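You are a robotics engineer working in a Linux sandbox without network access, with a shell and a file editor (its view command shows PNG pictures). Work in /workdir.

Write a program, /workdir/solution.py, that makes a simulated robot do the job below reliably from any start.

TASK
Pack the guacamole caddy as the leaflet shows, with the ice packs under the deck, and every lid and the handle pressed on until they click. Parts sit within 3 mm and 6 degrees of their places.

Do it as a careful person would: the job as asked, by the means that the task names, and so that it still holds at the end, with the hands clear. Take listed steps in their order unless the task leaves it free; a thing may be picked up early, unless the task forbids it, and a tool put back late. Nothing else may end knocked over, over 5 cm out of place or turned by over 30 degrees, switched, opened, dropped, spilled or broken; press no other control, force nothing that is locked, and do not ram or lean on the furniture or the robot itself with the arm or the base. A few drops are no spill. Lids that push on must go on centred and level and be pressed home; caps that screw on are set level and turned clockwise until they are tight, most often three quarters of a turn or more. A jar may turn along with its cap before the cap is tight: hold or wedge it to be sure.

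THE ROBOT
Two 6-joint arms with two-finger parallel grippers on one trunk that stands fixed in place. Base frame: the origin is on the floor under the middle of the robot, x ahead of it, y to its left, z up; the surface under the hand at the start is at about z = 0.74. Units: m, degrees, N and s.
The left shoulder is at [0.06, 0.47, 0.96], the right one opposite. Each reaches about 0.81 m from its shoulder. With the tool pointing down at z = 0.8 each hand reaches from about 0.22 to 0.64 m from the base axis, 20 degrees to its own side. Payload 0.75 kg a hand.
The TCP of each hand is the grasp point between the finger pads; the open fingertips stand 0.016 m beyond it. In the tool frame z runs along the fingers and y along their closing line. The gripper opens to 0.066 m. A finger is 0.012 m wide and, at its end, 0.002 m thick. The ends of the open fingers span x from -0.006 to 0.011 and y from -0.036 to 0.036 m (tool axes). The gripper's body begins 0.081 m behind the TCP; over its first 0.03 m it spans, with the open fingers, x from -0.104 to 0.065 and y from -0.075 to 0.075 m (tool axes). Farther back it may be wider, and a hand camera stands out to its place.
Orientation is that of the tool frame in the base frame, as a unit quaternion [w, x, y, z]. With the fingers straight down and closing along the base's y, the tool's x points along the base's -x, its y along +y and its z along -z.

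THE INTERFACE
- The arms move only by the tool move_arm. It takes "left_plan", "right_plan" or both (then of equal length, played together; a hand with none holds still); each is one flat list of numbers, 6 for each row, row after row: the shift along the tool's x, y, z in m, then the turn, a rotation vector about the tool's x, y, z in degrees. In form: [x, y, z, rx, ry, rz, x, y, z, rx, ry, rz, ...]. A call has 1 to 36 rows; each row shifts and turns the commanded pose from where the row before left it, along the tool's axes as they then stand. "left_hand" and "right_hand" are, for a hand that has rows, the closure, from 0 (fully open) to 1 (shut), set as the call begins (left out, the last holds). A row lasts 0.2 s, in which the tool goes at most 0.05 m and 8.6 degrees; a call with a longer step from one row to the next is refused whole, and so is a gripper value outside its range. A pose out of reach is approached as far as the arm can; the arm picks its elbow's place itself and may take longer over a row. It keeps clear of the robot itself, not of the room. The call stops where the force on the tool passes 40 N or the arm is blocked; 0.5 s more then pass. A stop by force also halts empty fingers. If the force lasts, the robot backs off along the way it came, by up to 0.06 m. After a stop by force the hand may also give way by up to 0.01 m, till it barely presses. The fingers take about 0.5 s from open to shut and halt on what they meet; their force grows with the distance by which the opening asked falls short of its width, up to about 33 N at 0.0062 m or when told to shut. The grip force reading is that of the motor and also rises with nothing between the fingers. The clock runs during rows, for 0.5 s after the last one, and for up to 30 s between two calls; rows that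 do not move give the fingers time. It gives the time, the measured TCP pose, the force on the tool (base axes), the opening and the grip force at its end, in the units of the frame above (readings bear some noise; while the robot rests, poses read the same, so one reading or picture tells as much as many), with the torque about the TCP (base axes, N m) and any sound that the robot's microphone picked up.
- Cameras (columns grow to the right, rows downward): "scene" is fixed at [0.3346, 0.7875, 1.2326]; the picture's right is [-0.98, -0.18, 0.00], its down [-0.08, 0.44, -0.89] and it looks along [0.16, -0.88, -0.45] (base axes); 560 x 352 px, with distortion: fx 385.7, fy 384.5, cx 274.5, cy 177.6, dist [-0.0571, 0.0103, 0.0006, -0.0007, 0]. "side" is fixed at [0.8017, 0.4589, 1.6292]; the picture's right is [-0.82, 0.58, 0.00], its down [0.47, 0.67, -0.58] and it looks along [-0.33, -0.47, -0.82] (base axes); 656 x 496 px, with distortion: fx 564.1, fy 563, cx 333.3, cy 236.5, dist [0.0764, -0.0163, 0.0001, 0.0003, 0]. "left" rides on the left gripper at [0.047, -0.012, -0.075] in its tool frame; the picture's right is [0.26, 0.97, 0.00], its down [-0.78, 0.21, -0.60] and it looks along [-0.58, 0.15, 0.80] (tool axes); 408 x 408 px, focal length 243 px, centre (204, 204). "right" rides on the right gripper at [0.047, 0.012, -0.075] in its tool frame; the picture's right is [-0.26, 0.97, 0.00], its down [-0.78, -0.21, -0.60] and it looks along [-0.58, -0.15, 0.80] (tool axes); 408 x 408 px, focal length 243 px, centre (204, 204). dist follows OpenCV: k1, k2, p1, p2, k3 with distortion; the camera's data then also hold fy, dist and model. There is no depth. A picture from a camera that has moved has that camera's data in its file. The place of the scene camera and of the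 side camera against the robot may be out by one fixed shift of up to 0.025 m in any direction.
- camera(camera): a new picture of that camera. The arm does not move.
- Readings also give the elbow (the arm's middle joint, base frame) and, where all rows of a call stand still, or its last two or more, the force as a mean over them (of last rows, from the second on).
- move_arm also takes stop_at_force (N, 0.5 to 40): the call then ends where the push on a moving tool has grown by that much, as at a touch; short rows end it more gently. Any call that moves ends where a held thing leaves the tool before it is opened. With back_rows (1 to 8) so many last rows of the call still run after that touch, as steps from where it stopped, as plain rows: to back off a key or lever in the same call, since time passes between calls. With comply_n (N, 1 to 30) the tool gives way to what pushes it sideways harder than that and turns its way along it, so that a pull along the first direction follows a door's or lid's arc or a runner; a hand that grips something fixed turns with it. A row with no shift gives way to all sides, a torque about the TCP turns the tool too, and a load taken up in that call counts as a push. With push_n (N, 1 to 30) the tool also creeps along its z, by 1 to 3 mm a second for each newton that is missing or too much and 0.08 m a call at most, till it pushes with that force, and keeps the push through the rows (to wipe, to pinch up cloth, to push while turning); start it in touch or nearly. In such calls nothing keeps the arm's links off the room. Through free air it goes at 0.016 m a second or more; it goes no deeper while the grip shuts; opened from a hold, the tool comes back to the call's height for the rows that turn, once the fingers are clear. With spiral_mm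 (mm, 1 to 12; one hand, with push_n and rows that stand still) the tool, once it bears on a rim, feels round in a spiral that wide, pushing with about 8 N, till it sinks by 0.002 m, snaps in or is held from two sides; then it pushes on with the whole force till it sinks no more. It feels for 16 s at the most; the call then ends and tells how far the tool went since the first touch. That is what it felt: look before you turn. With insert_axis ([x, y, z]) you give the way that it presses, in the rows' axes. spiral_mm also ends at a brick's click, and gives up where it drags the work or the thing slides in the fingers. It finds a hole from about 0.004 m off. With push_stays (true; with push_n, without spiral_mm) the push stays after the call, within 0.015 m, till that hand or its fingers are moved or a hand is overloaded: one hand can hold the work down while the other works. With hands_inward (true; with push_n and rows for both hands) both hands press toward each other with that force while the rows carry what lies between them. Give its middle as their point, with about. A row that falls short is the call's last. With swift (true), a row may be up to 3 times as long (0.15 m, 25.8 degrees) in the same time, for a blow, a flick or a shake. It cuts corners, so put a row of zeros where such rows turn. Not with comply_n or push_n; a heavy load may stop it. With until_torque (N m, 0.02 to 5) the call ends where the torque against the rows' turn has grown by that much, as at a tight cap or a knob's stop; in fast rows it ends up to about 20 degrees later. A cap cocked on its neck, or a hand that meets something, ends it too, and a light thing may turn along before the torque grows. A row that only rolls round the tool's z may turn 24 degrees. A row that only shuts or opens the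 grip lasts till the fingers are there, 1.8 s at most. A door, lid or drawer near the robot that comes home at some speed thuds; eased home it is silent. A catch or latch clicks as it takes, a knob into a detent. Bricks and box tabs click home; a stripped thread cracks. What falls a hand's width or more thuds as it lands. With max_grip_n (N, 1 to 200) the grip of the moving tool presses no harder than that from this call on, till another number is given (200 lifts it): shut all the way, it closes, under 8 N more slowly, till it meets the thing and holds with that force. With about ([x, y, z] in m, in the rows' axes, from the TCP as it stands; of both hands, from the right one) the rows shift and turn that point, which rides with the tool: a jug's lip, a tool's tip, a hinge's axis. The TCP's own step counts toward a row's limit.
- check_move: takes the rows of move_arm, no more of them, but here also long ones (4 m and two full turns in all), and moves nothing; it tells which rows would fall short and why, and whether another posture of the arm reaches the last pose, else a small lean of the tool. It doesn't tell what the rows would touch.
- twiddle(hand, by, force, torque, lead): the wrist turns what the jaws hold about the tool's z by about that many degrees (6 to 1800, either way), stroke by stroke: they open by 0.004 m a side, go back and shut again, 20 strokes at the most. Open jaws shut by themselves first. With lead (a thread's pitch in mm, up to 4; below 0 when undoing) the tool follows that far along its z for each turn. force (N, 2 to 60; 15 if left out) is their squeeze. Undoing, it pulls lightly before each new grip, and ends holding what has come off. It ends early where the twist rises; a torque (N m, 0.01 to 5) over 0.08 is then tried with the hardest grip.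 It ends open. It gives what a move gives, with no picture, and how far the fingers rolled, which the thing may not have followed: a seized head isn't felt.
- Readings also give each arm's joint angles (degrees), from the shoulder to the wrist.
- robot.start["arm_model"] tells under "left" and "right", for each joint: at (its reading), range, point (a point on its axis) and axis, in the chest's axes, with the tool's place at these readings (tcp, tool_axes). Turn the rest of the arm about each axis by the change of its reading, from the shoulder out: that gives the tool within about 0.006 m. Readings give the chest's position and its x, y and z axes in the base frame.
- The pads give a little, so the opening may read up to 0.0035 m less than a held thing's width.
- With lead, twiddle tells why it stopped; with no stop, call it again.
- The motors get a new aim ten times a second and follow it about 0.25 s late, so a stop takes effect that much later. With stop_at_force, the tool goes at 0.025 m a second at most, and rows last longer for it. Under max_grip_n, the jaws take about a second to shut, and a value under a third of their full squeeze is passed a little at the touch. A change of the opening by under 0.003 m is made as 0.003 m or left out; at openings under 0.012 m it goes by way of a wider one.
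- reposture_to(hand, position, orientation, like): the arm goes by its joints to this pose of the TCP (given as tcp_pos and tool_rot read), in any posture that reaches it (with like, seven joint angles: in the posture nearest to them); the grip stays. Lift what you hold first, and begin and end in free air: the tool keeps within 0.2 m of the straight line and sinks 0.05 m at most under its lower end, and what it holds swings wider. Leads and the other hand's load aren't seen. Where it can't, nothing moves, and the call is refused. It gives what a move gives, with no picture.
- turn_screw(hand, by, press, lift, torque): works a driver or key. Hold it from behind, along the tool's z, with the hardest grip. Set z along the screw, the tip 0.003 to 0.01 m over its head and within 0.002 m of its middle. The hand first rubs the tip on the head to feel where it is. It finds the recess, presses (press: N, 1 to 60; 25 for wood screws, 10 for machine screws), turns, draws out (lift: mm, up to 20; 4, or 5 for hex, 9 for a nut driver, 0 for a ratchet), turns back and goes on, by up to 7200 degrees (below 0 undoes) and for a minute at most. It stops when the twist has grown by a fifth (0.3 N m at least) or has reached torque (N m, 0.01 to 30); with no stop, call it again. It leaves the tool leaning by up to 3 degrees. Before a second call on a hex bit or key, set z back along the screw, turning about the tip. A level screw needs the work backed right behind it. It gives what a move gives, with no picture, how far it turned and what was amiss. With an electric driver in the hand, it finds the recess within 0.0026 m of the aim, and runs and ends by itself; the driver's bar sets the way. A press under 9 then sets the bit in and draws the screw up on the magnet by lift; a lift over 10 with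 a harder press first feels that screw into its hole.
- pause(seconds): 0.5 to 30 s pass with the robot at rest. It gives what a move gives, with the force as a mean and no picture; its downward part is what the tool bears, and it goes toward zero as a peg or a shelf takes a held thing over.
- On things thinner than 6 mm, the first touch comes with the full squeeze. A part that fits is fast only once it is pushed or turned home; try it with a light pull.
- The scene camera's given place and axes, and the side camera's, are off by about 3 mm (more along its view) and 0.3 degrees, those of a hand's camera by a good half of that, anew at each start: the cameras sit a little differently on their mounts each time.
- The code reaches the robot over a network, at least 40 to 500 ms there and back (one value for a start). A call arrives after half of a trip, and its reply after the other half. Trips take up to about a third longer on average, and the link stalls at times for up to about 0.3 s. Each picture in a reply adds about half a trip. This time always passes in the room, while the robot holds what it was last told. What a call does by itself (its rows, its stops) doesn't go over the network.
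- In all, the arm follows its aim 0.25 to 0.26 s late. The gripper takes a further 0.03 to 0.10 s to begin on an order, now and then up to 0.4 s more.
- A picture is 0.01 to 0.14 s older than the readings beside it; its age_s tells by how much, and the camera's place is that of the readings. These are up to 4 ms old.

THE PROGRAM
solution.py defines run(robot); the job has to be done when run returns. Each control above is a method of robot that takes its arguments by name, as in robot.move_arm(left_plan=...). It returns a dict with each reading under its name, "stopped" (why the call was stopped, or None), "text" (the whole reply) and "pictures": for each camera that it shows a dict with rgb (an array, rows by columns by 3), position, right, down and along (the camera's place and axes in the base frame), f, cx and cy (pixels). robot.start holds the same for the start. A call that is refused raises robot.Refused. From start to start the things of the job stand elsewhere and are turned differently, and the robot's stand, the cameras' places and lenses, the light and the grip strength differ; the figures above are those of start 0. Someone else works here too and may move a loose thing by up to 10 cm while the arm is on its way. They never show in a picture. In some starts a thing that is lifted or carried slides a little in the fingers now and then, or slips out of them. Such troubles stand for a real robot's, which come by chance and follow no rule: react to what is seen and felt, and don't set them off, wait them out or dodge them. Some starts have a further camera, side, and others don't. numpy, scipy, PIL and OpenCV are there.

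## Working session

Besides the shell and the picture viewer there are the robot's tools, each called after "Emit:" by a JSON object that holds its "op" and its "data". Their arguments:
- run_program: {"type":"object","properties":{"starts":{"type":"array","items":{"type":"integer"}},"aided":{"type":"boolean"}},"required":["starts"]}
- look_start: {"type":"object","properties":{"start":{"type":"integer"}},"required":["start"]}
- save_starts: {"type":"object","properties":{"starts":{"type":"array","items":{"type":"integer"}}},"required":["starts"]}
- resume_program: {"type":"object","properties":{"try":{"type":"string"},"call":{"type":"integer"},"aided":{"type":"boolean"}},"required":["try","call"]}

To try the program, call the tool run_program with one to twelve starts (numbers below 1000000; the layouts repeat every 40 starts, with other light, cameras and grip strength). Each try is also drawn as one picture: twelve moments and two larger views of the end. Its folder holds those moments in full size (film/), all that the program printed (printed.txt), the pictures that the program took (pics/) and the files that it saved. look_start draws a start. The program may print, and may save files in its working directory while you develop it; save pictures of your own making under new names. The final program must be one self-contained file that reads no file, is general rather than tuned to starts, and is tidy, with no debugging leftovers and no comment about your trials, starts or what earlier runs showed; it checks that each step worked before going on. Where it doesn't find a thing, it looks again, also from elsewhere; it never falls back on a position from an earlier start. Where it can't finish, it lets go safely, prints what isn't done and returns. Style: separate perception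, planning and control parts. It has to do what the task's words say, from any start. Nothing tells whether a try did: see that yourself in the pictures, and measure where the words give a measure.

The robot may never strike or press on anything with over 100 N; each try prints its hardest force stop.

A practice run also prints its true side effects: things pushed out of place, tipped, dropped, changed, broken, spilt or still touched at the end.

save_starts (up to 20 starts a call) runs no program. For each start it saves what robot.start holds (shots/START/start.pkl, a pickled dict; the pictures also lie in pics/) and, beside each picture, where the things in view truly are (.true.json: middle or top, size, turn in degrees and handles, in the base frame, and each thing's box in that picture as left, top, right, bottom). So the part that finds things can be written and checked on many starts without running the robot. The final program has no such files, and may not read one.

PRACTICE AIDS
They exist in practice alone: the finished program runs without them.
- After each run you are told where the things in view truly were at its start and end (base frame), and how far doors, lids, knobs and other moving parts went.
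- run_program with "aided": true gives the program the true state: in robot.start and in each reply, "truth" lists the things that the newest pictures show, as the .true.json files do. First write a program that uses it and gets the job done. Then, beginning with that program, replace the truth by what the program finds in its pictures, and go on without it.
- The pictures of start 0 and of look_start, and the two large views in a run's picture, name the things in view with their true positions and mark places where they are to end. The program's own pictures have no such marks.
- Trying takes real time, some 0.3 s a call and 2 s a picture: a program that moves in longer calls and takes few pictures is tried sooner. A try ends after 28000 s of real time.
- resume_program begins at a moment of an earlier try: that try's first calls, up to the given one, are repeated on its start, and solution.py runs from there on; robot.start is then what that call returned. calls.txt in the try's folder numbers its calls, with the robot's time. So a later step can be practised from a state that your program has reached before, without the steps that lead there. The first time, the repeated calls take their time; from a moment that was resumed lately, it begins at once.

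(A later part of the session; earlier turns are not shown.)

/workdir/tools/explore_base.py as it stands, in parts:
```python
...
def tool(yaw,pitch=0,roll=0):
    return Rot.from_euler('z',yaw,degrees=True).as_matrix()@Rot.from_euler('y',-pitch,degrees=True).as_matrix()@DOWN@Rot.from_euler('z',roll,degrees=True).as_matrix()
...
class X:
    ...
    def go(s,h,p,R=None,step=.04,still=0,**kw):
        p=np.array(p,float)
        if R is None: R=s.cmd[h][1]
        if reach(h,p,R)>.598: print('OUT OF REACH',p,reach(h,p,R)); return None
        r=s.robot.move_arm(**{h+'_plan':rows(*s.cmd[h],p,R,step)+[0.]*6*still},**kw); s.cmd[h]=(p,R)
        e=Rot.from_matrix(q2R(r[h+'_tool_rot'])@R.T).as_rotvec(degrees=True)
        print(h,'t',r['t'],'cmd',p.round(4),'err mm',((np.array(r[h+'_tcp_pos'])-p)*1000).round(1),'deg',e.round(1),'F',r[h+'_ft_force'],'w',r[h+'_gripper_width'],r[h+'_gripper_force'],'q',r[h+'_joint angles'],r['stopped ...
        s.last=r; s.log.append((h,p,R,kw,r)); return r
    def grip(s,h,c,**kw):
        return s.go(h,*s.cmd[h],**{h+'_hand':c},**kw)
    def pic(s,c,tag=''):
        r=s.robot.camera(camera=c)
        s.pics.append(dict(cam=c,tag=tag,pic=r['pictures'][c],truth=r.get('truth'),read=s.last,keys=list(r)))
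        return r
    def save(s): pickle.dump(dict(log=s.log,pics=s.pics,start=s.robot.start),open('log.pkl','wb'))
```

Emit:
{"op": "run_program", "data": {"starts": [0], "aided": true}}

```text
start 0: the program ran to its end; ended at 36 s after 36 calls; force stops 0; side effects: none; picture: runs/005_start0/film.png
truly, at the start (base frame, m): blue ice pack middle [0.489, 0.295, 0.761], turned -26.0 degrees; blue ice pack middle [0.465, 0.118, 0.761], turned -20.0 degrees; white cup deck middle [0.65, 0.195, 0.765], turned -90.0 degrees; guacamole tub middle [0.459, -0.057, 0.777], turned 67.0 degrees; red tomato cup middle [0.63, -0.305, 0.777], turned -90.0 degrees; purple onion cup middle [0.712, -0.305, 0.777], turned -90.0 degrees; green cilantro cup middle [0.648, -0.418, 0.777], turned 2.0 degrees; yellow corn cup middle [0.712, -0.39, 0.777], turned -90.0 degrees; orange chili shaker middle [0.59, -0.455, 0.8], turned -90.0 degrees; green tub cover middle [0.472, -0.178, 0.764], turned 0.0 degrees; white cup lid middle [0.546, -0.305, 0.764], turned -90.0 degrees; white cup lid middle [0.546, -0.392, 0.764], turned -90.0 degrees; white cup lid middle [0.416, -0.299, 0.761], turned 38.0 degrees; white cup lid middle [0.414, -0.433, 0.761], turned -99.0 degrees; carrying handle middle [0.59, -0.508, 0.825], turned 0.0 degrees; teal caddy base middle [0.62, -0.1, 0.78], turned -90.0 degrees
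truly, at the end (base frame, m): blue ice pack middle [0.489, 0.295, 0.761], turned -26.0 degrees; blue ice pack middle [0.465, 0.118, 0.761], turned -20.0 degrees; white cup deck middle [0.65, 0.195, 0.765], turned -90.0 degrees; guacamole tub middle [0.459, -0.057, 0.777], turned 67.0 degrees; red tomato cup middle [0.63, -0.305, 0.777], turned -90.0 degrees; purple onion cup middle [0.712, -0.305, 0.777], turned -90.0 degrees; green cilantro cup middle [0.648, -0.418, 0.777], turned 2.0 degrees; yellow corn cup middle [0.712, -0.39, 0.777], turned -90.0 degrees; orange chili shaker middle [0.59, -0.455, 0.8], turned -90.0 degrees; green tub cover middle [0.472, -0.178, 0.764], turned 0.0 degrees; white cup lid middle [0.546, -0.305, 0.764], turned -90.0 degrees; white cup lid middle [0.546, -0.392, 0.764], turned -90.0 degrees; white cup lid middle [0.416, -0.299, 0.761], turned 38.0 degrees; white cup lid middle [0.414, -0.433, 0.761], turned -99.0 degrees; carrying handle middle [0.59, -0.508, 0.825], turned 0.0 degrees; teal caddy base middle [0.62, -0.1, 0.78], turned -90.0 degrees
mm [ 2.4 -2.6  1.1] deg [-0.1  0.1 -0.5] F [-5.3, -3.6, 0.1] w 0.0659 0.0 q [37.1, 56.7, 0.0, 46.5, 2.5, 11.9, -2.8] None []
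right t 19.8 cmd [ 0.72 -0.17  1.  ] err mm [  1.    3.5 -23.3] deg [-0.8  1.8  0.5] F [4.0, 3.1, -2.6] w 0.0659 0.0 q [27.8, 45.4, 0.0, 59.4, -56.9, 13.9, 60.5] None []
right t 21.8 cmd [ 0.7  -0.08  1.  ] err mm [-1.  -1.1  2.9] deg [-0.2  0.2 -0.3] F [-4.8, -2.6, 0.7] w 0.0659 0.0 q [31.9, 48.3, 0.0, 49.9, -9.4, 12.3, 9.8] None []
right t 23.5 cmd [ 0.66 -0.01  1.  ] err mm [ 0.3 -1.7  2. ] deg [-0.2  0.1 -0.4] F [-6.4, -4.3, -0.3] w 0.0659 0.1 q [37.3, 50.6, 0.0, 45.9, 1.1, 13.7, -1.3] None []
right t 26.3 cmd [ 0.55 -0.2   1.  ] err mm [  1.1   3.  -13.2] deg [-0.8  0.6  0.4] F [4.6, 3.0, 0.2] w 0.0659 0.0 q [33.9, 28.1, 0.0, 67.2, -15.3, 65.2, 37.3] None []
right t 27.2 cmd [ 0.55 -0.2   1.  ] err mm [  0.7   1.6 -13.4] deg [-1.   0.8  0.2] F [5.2, 3.5, -0.2] w 0.0659 0.0 q [33.8, 28.0, 0.0, 67.3, -15.2, 65.4, 37.3] None []
right t 28.2 cmd [ 0.55 -0.2   1.  ] err mm [  0.6   1.4 -13.4] deg [-1.   0.8  0.2] F [5.3, 3.4, 0.1] w 0.0659 0.1 q [33.8, 28.0, 0.0, 67.4, -15.2, 65.4, 37.3] None []
right t 29.1 cmd [ 0.55 -0.2   1.  ] err mm [  0.5   1.2 -13.3] deg [-1.   0.8  0.2] F [4.4, 3.6, 0.3] w 0.0659 0.1 q [33.8, 28.0, 0.0, 67.4, -15.2, 65.4, 37.3] None []
right t 30.1 cmd [ 0.55 -0.2   1.  ] err mm [  0.4   1.1 -13.2] deg [-1.   0.8  0.2] F [3.5, 3.3, 0.3] w 0.0659 0.0 q [33.8, 27.9, 0.0, 67.4, -15.2, 65.4, 37.3] None []
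right t 31.1 cmd [ 0.55 -0.2   1.  ] err mm [  0.3   1.  -13.1] deg [-1.   0.8  0.2] F [4.4, 3.0, -0.4] w 0.0659 0.0 q [33.8, 27.9, 0.0, 67.4, -15.2, 65.4, 37.3] None []
right t 32.0 cmd [ 0.55  -0.2    0.999] err mm [  0.2   0.9 -12. ] deg [-0.9  0.8  0.2] F [3.5, 2.6, 0.7] w 0.0659 0.1 q [33.8, 27.9, 0.0, 67.5, -15.2, 65.4, 37.4] None []
right t 33.0 cmd [ 0.55  -0.2    0.998] err mm [  0.    0.6 -11.3] deg [-0.9  0.9  0. ] F [3.7, 3.7, 0.3] w 0.0659 0.0 q [33.8, 27.9, 0.0, 67.6, -15.2, 65.4, 37.5] None []
right t 34.0 cmd [ 0.55  -0.2    0.997] err mm [  0.1   0.7 -10.2] deg [-0.8  0.8  0.1] F [3.1, 2.1, 1.0] w 0.0659 0.0 q [33.8, 27.8, 0.0, 67.6, -15.2, 65.3, 37.5] None []
right t 35.0 cmd [ 0.55  -0.2    0.996] err mm [ 0.2  1.  -9.3] deg [-0.7  0.8  0.1] F [1.4, 0.6, -1.0] w 0.0659 0.0 q [33.8, 27.8, 0.0, 67.7, -15.1, 65.2, 37.5] None []
right t 35.9 cmd [ 0.55  -0.2    0.995] err mm [ 0.2  1.  -8.1] deg [-0.6  0.8  0.1] F [2.5, 1.3, -0.6] w 0.0659 0.0 q [33.7, 27.8, 0.0, 67.6, -15.0, 65.2, 37.5] None []
```

```bash
cd /workdir; cat runs/005_start0/printed.txt | cut -c1-200 | head -14; cat > tools/mont.py <<'E'
import sys,glob,cv2,numpy as np,os
def mont(files,out,cols=4,scale=1.0,rot=False,gamma=1.0,label=True):
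    ims=[]
    for f in files:
        i=cv2.imread(f) if isinstance(f,str) else f.copy()
        if rot: i=np.ascontiguousarray(i[::-1,::-1])
        if gamma!=1: i=(255*(i/255.)**gamma).astype(np.uint8)
        if scale!=1: i=cv2.resize(i,None,fx=scale,fy=scale,interpolation=cv2.INTER_CUBIC)
        if label and isinstance(f,str): cv2.putText(i,os.path.basename(f)[:-4],(3,14),0,.5,(0,255,255),1)
        ims.append(i)
    h=max(i.shape[0] for i in ims); w=max(i.shape[1] for i in ims)
    ims=[cv2.copyMakeBorder(i,0,h-i.shape[0],0,w-i.shape[1],0) for i in ims]
    while len(ims)%cols: ims.append(np.zeros_like(ims[0]))
    cv2.imwrite(out,np.vstack([np.hstack(ims[i:i+cols]) for i in range(0,len(ims),cols)]))
if __name__=='__main__':
    import argparse
    a=argparse.ArgumentParser(); a.add_argument('f',nargs='+'); a.add_argument('-o',default='/workdir/view/a.png'); a.add_argument('-c',type=int,default=4); a.add_argument('-s',type=float,default=1); a.add_argument('-r',action='store_true'); a.add_argument('-g',type=float,default=1)
    a=a.parse_args(); mont(a.f,a.o,a.c,a.s,a.r,a.g)
E
python3 tools/mont.py -r -g 0.8 $(ls runs/005_start0/pics/*right.png | tail -n +2)
```

```text
left t 2.1 cmd [0.35 0.3  1.05] err mm [ 2.4 -1.  -1.8] deg [0.  0.6 0.1] F [2.4, -1.8, 0.8] w 0.0659 0.0 q [30.1, -3.5, 0.0, 96.4, 0.4, 87.7, 30.1] None []
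right t 3.7 cmd [ 0.55 -0.2   1.  ] err mm [-1.5 -2.8  1.4] deg [0.  0.6 0. ] F [-3.5, -2.0, -1.7] w 0.0659 0.2 q [33.4, 26.4, 0.0, 67.1, -14.4, 66.4, 36.8] None []
right t 5.6 cmd [ 0.62 -0.16  1.  ] err mm [-3.1 -0.4  3.1] deg [-0.1  0.5 -0.5] F [-3.7, -2.6, 0.5] w 0.0659 0.1 q [33.0, 31.1, 0.0, 66.7, -19.5, 41.1, 28.4] None []
right t 7.2 cmd [ 0.62 -0.08  1.  ] err mm [ 0.5 -7.   2.9] deg [-0.4  0.4 -0.3] F [-4.3, -3.4, 0.8] w 0.0659 0.0 q [37.2, 37.9, 0.0, 57.3, -16.1, 37.2, 20.9] None []
right t 9.1 cmd [ 0.68 -0.18  0.96] err mm [0.4 1.  8.2] deg [ 0.2 -0.4  0. ] F [0.5, 0.7, 1.6] w 0.0659 0.1 q [28.0, 40.3, 0.0, 60.2, -19.5, 31.4, 25.2] None []
right t 10.7 cmd [ 0.68 -0.1   0.96] err mm [ 1.5 -3.9  0.8] deg [-0.4  0.4 -0.6] F [-4.4, -3.4, -0.4] w 0.0659 0.1 q [32.3, 48.0, 0.0, 49.5, -13.6, 29.0, 16.3] None []
right t 12.2 cmd [ 0.66 -0.03  0.96] err mm [ 2.4 -2.6  0.6] deg [-0.6  0.5 -0.2] F [-5.7, -3.3, 0.2] w 0.0659 0.0 q [36.4, 52.7, 0.0, 43.4, -3.6, 24.8, 3.8] None []
right t 14.2 cmd [ 0.72 -0.17  0.92] err mm [ -1.1   1.  -23.5] deg [-0.6  2.  -0.1] F [5.9, 4.7, -2.7] w 0.0659 0.0 q [27.5, 52.2, 0.0, 56.2, -37.2, 17.9, 42.4] None []
right t 15.9 cmd [ 0.7  -0.08  0.92] err mm [ 0.1 -3.8  1.7] deg [-0.6  0.5 -0.5] F [-4.2, -3.5, 1.2] w 0.0659 0.1 q [31.7, 54.2, 0.0, 51.0, -11.2, 10.8, 11.7] None []
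right t 17.7 cmd [ 0.66 -0.01  0.92] err mm [ 2.4 -2.6  1.1] deg [-0.1  0.1 -0.5] F [-5.3, -3.6, 0.1] w 0.0659 0.0 q [37.1, 56.7, 0.0, 46.5, 2.5, 11.9, -2.8] None []
right t 19.8 cmd [ 0.72 -0.17  1.  ] err mm [  1.    3.5 -23.3] deg [-0.8  1.8  0.5] F [4.0, 3.1, -2.6] w 0.0659 0.0 q [27.8, 45.4, 0.0, 59.4, -56.9, 13.9, 60.5] None []
right t 21.8 cmd [ 0.7  -0.08  1.  ] err mm [-1.  -1.1  2.9] deg [-0.2  0.2 -0.3] F [-4.8, -2.6, 0.7] w 0.0659 0.0 q [31.9, 48.3, 0.0, 49.9, -9.4, 12.3, 9.8] None []
right t 23.5 cmd [ 0.66 -0.01  1.  ] err mm [ 0.3 -1.7  2. ] deg [-0.2  0.1 -0.4] F [-6.4, -4.3, -0.3] w 0.0659 0.1 q [37.3, 50.6, 0.0, 45.9, 1.1, 13.7, -1.3] None []
right t 26.3 cmd [ 0.55 -0.2   1.  ] err mm [  1.1   3.  -13.2] deg [-0.8  0.6  0.4] F [4.6, 3.0, 0.2] w 0.0659 0.0 q [33.9, 28.1, 0.0, 67.2, -15.3, 65.2, 37.3] None []
```

View /workdir/view/a.png

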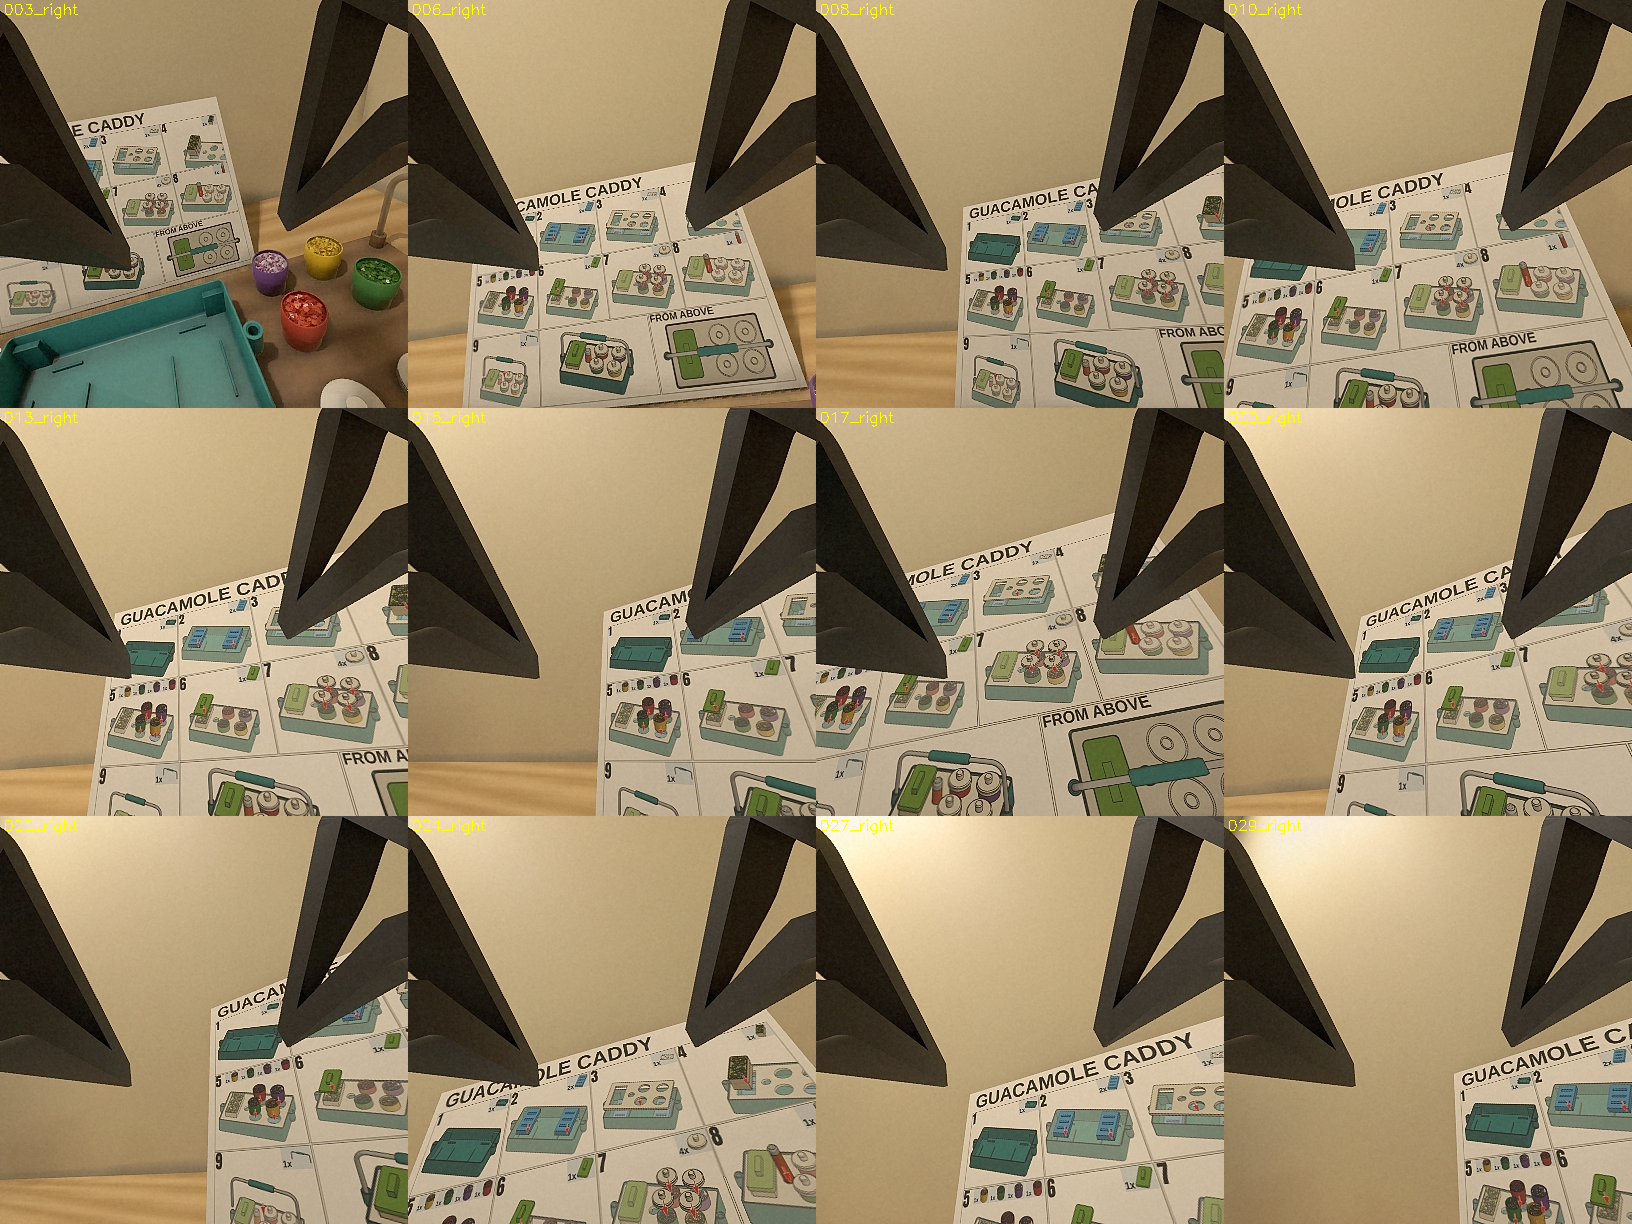

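```bash
cd /workdir; python3 -c "
import cv2,numpy as np,sys
sys.path.insert(0,'tools'); from mont import mont
def c(n,x0,y0,x1,y1):
    i=cv2.imread(f'runs/005_start0/pics/{n:03d}_right.png')[::-1,::-1]
    i=i[y0:y1,x0:x1]; return cv2.resize(i,None,fx=800/i.shape[1],fy=800/i.shape[1],interpolation=cv2.INTER_LANCZOS4)
mont([c(22,210,230,408,350),c(24,10,260,250,400),c(17,130,280,408,408),c(17,150,150,408,290),c(6,60,290,400,408),c(20,120,240,300,350)],'view/a.png',2,gamma=.8)
"
```

```text
(no output)
```

View /workdir/view/a.png

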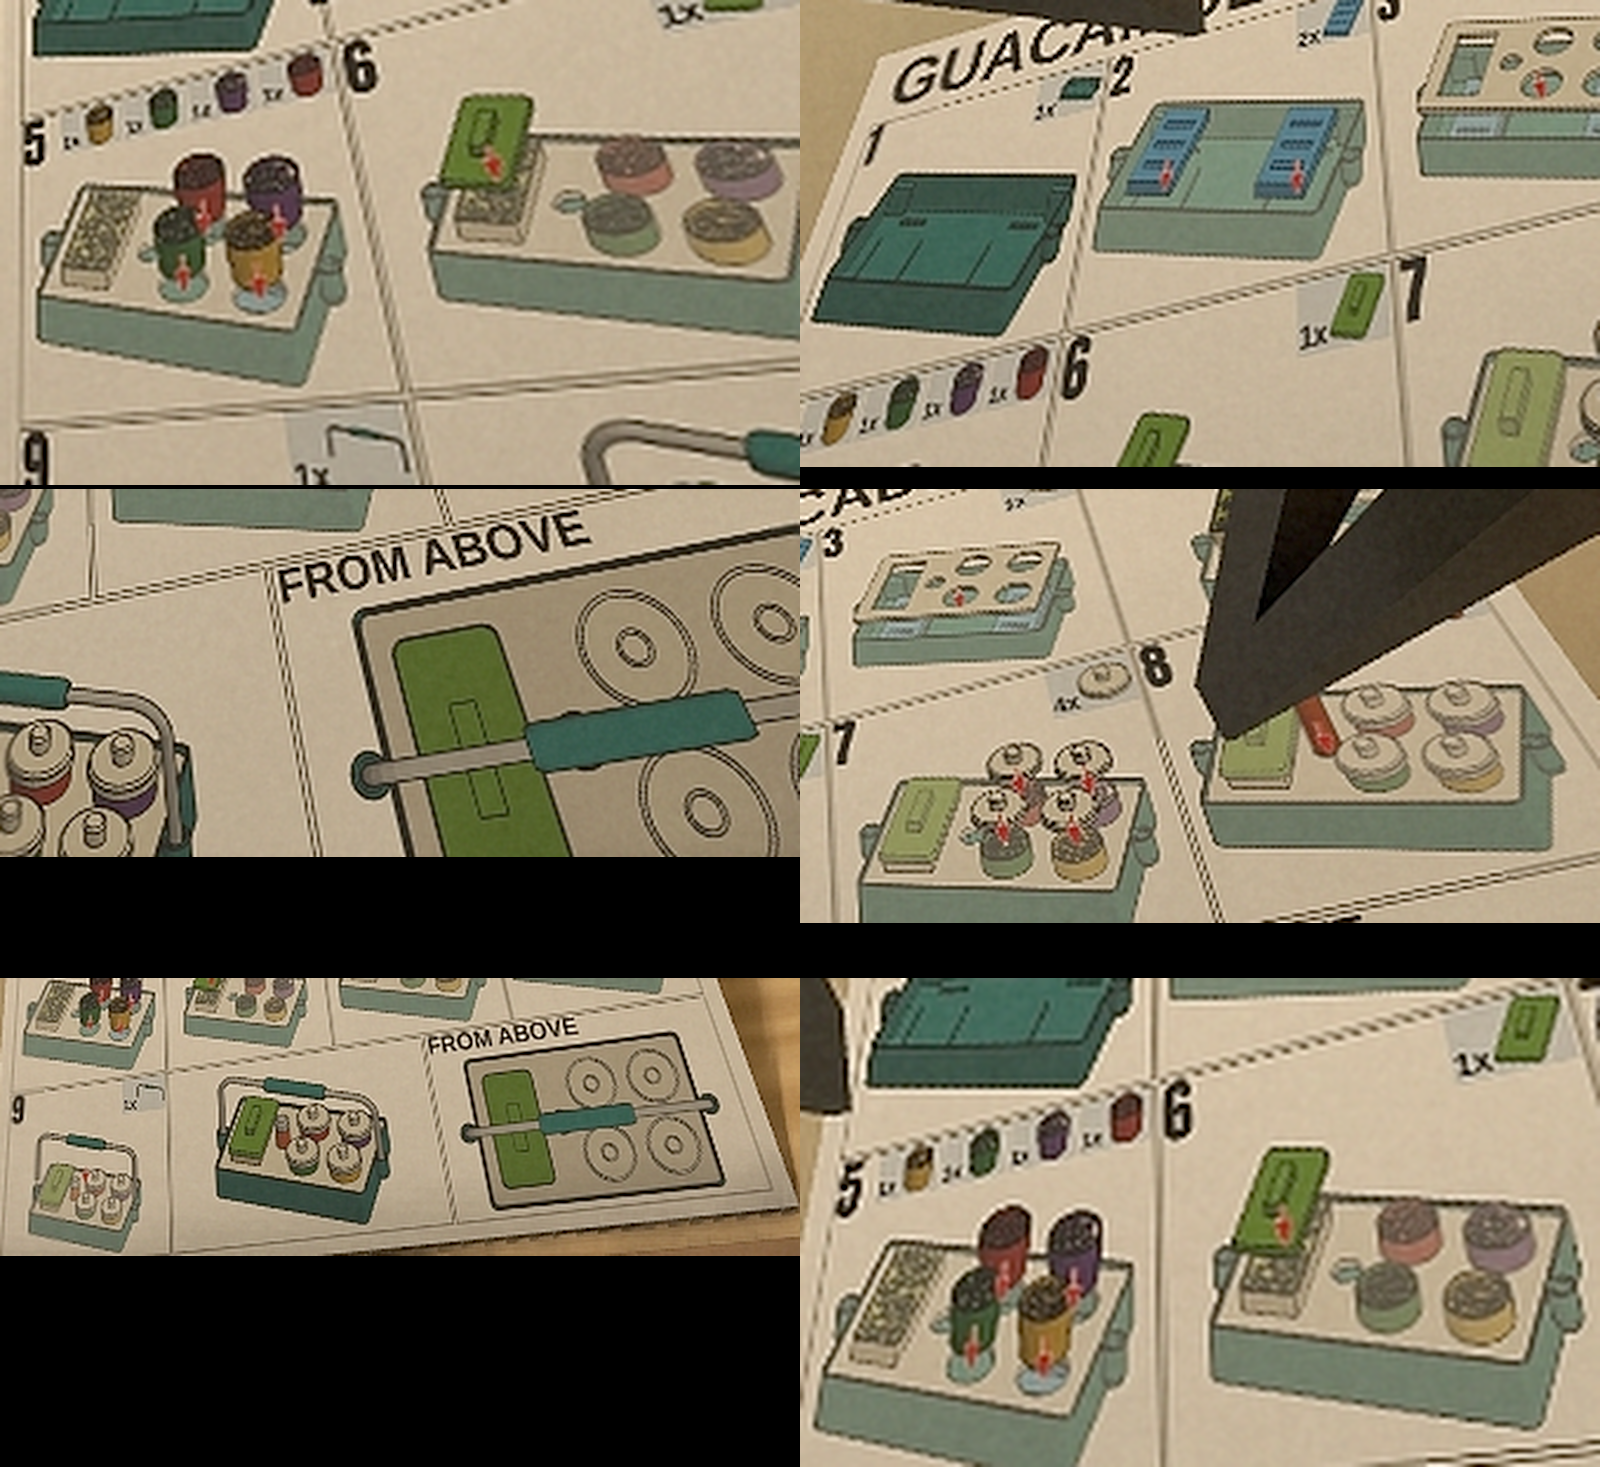

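```bash
cd /workdir; cat > /tmp/e.py <<'E'
def run(robot):
    x=X(robot)
    x.go('left',[.35,.3,1.05],tool(0))
    for (p,yaw,pit,roll) in [([.52,-.15,.98],0,0,0),([.52,-.2,.92],20,0,0),([.56,-.14,.92],30,15,0),([.55,-.08,.9],35,25,0),([.5,-.05,.88],35,20,0),([.5,-.12,.83],30,25,0),([.5,-.28,.85],50,20,0),([.56,-.3,.9],70,-10,0),([.55,-.33,.93],0,-15,0),([.58,-.36,.87],0,0,0),([.5,-.36,.85],0,-10,0),([.42,-.36,.85],0,-10,0),([.42,-.3,.8],0,25,0),([.45,-.42,.83],-20,25,0),([.45,-.45,.93],-20,10,0),([.55,-.38,.95],-70,0,0),([.45,-.15,.88],0,-15,0),([.37,-.17,.82],10,20,0),([.37,-.1,.83],25,20,0)]:
        if x.go('right',p,tool(yaw,pit,roll)): x.pic('right')
    x.go('right',[.35,-.3,1.0],tool(0))
    for (p,yaw,pit,roll) in [([.55,.2,.95],0,0,0),([.58,.22,.87],-20,5,0),([.55,.2,.8],-20,35,0),([.6,.12,.9],-40,20,0),([.55,.1,.87],-60,15,0),([.45,.12,.86],-20,-10,0),([.47,.3,.86],0,-10,0),([.4,.12,.8],-10,25,0),([.44,-.0,.88],-40,5,0),([.35,.3,1.05],0,0,0)]:
        if x.go('left',p,tool(yaw,pit,roll)): x.pic('left')
    x.go('right',[.535,-.18,.87],tool(0)); x.pic('right')
    x.go('right',[.535,-.18,.87],tool(90)); x.pic('right')
    x.go('right',[.535,-.18,.805],step=.015); x.pic('right')
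    x.grip('right',1,still=4); x.pic('right')
    x.go('right',[.505,-.18,.805],step=.005); x.pic('right')
    x.grip('right',0,still=4)
    x.go('right',[.52,-.18,.9]); x.pic('right'); x.pic('side')
    x.save()
E
cat tools/explore_base.py /tmp/e.py > solution.py
```

```text
(no output)
```

Emit:
{"op": "run_program", "data": {"starts": [0], "aided": true}}

```text
start 0: the program ran to its end; ended at 78 s after 70 calls; force stops 0; side effects: none; picture: runs/006_start0/film.png
truly, at the start (base frame, m): blue ice pack middle [0.489, 0.295, 0.761], turned -26.0 degrees; blue ice pack middle [0.465, 0.118, 0.761], turned -20.0 degrees; white cup deck middle [0.65, 0.195, 0.765], turned -90.0 degrees; guacamole tub middle [0.459, -0.057, 0.777], turned 67.0 degrees; red tomato cup middle [0.63, -0.305, 0.777], turned -90.0 degrees; purple onion cup middle [0.712, -0.305, 0.777], turned -90.0 degrees; green cilantro cup middle [0.648, -0.418, 0.777], turned 2.0 degrees; yellow corn cup middle [0.712, -0.39, 0.777], turned -90.0 degrees; orange chili shaker middle [0.59, -0.455, 0.8], turned -90.0 degrees; green tub cover middle [0.472, -0.178, 0.764], turned 0.0 degrees; white cup lid middle [0.546, -0.305, 0.764], turned -90.0 degrees; white cup lid middle [0.546, -0.392, 0.764], turned -90.0 degrees; white cup lid middle [0.416, -0.299, 0.761], turned 38.0 degrees; white cup lid middle [0.414, -0.433, 0.761], turned -99.0 degrees; carrying handle middle [0.59, -0.508, 0.825], turned 0.0 degrees; teal caddy base middle [0.62, -0.1, 0.78], turned -90.0 degrees
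truly, at the end (base frame, m): blue ice pack middle [0.489, 0.295, 0.761], turned -26.0 degrees; blue ice pack middle [0.465, 0.118, 0.761], turned -20.0 degrees; white cup deck middle [0.65, 0.195, 0.765], turned -90.0 degrees; guacamole tub middle [0.456, -0.061, 0.777], turned 65.0 degrees; red tomato cup middle [0.63, -0.305, 0.777], turned -90.0 degrees; purple onion cup middle [0.712, -0.305, 0.777], turned -90.0 degrees; green cilantro cup middle [0.648, -0.418, 0.777], turned 2.0 degrees; yellow corn cup middle [0.712, -0.39, 0.777], turned -90.0 degrees; orange chili shaker middle [0.59, -0.455, 0.8], turned -90.0 degrees; green tub cover middle [0.472, -0.178, 0.764], turned 0.0 degrees; white cup lid middle [0.546, -0.305, 0.764], turned -90.0 degrees; white cup lid middle [0.546, -0.392, 0.764], turned -90.0 degrees; white cup lid middle [0.416, -0.299, 0.761], turned 38.0 degrees; white cup lid middle [0.414, -0.433, 0.761], turned -99.0 degrees; carrying handle middle [0.59, -0.508, 0.825], turned 0.0 degrees; teal caddy base middle [0.599, -0.108, 0.78], turned -93.0 degrees
8 -2.2  8. ] deg [-0.9 -0.3  0.4] F [1.6, -0.4, 0.2] w 0.0659 0.1 q [25.8, 47.2, 0.0, 51.0, 0.2, 76.1, 6.2] None []
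left t 46.4 cmd [0.55 0.2  0.8 ] err mm [ -2.8   2.  -14.3] deg [-0.   2.1  0.6] F [3.6, -2.8, -2.5] w 0.0659 0.0 q [30.9, 37.9, 0.0, 95.6, -22.4, 15.1, 31.7] None []
left t 48.3 cmd [0.6  0.12 0.9 ] err mm [-1.1  1.6  2.2] deg [-0.5 -0.   0.4] F [-5.1, 4.5, -0.3] w 0.0659 0.1 q [31.9, 51.9, 0.0, 39.8, 3.2, 68.2, -8.3] None []
left t 50.1 cmd [0.55 0.1  0.87] err mm [ -0.9   0.9 -15.1] deg [0.5 1.2 0.5] F [7.2, -3.8, -0.4] w 0.0659 0.0 q [34.9, 52.2, 0.0, 47.0, 6.9, 68.5, -26.4] None []
left t 52.5 cmd [0.45 0.12 0.86] err mm [  2.6   1.1 -14.7] deg [ 0.4  0.8 -0.3] F [4.6, -4.8, 0.3] w 0.0659 0.0 q [40.3, 50.0, 0.0, 52.7, 3.6, 87.7, 19.6] None []
left t 54.6 cmd [0.47 0.3  0.86] err mm [-2.8 -2.3 -9.5] deg [-0.2  1.6 -0.1] F [5.4, -0.5, -0.5] w 0.0659 0.1 q [21.0, 32.5, 0.0, 84.3, 4.5, 74.1, 19.2] None []
left t 56.9 cmd [0.4  0.12 0.8 ] err mm [ 2.9 -0.8  8.5] deg [-0.6 -0.1  0.7] F [-0.9, -0.7, 1.6] w 0.0659 0.1 q [52.3, 29.9, 0.0, 102.2, -31.7, 32.5, 67.7] None []
OUT OF REACH [ 0.44 -0.    0.88] 0.5992839132847938
left t 59.7 cmd [0.35 0.3  1.05] err mm [ 1.   0.7 -9.5] deg [ 0.   0.9 -0.2] F [-0.9, 0.4, -2.1] w 0.0659 0.1 q [29.9, -3.7, 0.0, 98.0, 0.5, 86.5, 29.7] None []
right t 62.2 cmd [ 0.535 -0.18   0.87 ] err mm [-0.3 -2.6  4.3] deg [ 0.  -0.5  0.1] F [-6.0, -4.1, -0.7] w 0.0659 0.0 q [31.3, 46.3, 0.0, 53.4, -0.3, 80.0, 31.2] None []
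right t 65.8 cmd [ 0.535 -0.18   0.87 ] err mm [1.4 0.  3.4] deg [ 0.1 -0.4 -0.2] F [-1.5, -1.7, 0.0] w 0.0659 0.0 q [31.4, 47.0, 0.0, 52.2, -0.2, 80.4, -58.4] None []
right t 67.9 cmd [ 0.535 -0.18   0.805] err mm [3.2 1.1 7.6] deg [ 0.4 -0.9 -0.2] F [1.0, 0.4, 1.0] w 0.0659 0.0 q [31.4, 50.9, 0.0, 56.7, -0.1, 71.5, -58.6] None []
right t 70.4 cmd [ 0.535 -0.18   0.805] err mm [2.6 0.4 4.8] deg [ 0.1 -0.6 -0.3] F [-3.3, -2.8, 1.2] w 0.0027 33.4 q [31.4, 51.2, 0.0, 56.6, -0.3, 71.6, -58.3] None []
right t 73.1 cmd [ 0.505 -0.18   0.805] err mm [10.4 -3.2  4.6] deg [ 0.2 -1.4 -1.5] F [12.1, 4.3, 6.4] w 0.0027 33.0 q [32.4, 46.0, 0.0, 66.9, -0.6, 65.9, -55.9] None []
right t 75.6 cmd [ 0.505 -0.18   0.805] err mm [ 2.1 -1.4  0.2] deg [ 0.2 -0.3 -0.1] F [-1.1, 0.4, -0.1] w 0.0659 0.1 q [32.9, 45.9, 0.0, 67.9, -0.1, 66.0, -57.0] None []
right t 77.0 cmd [ 0.52 -0.18  0.9 ] err mm [ -2.    0.2 -20.3] deg [-1.1  1.6  0.2] F [-0.2, 0.1, -1.9] w 0.0659 0.1 q [32.4, 44.7, 0.0, 55.2, -0.1, 82.0, -57.8] None []
```

```bash
cd /workdir; python3 tools/mont.py -r -g 0.8 $(ls runs/006_start0/pics/*right.png | tail -n +2 | head -16);  python3 tools/mont.py -o view/b.png -r -g 0.8 $(ls runs/006_start0/pics/*left.png | tail -n +2 ) $(ls runs/006_start0/pics/*right.png | tail -n +18)
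```

```text
(no output)
```

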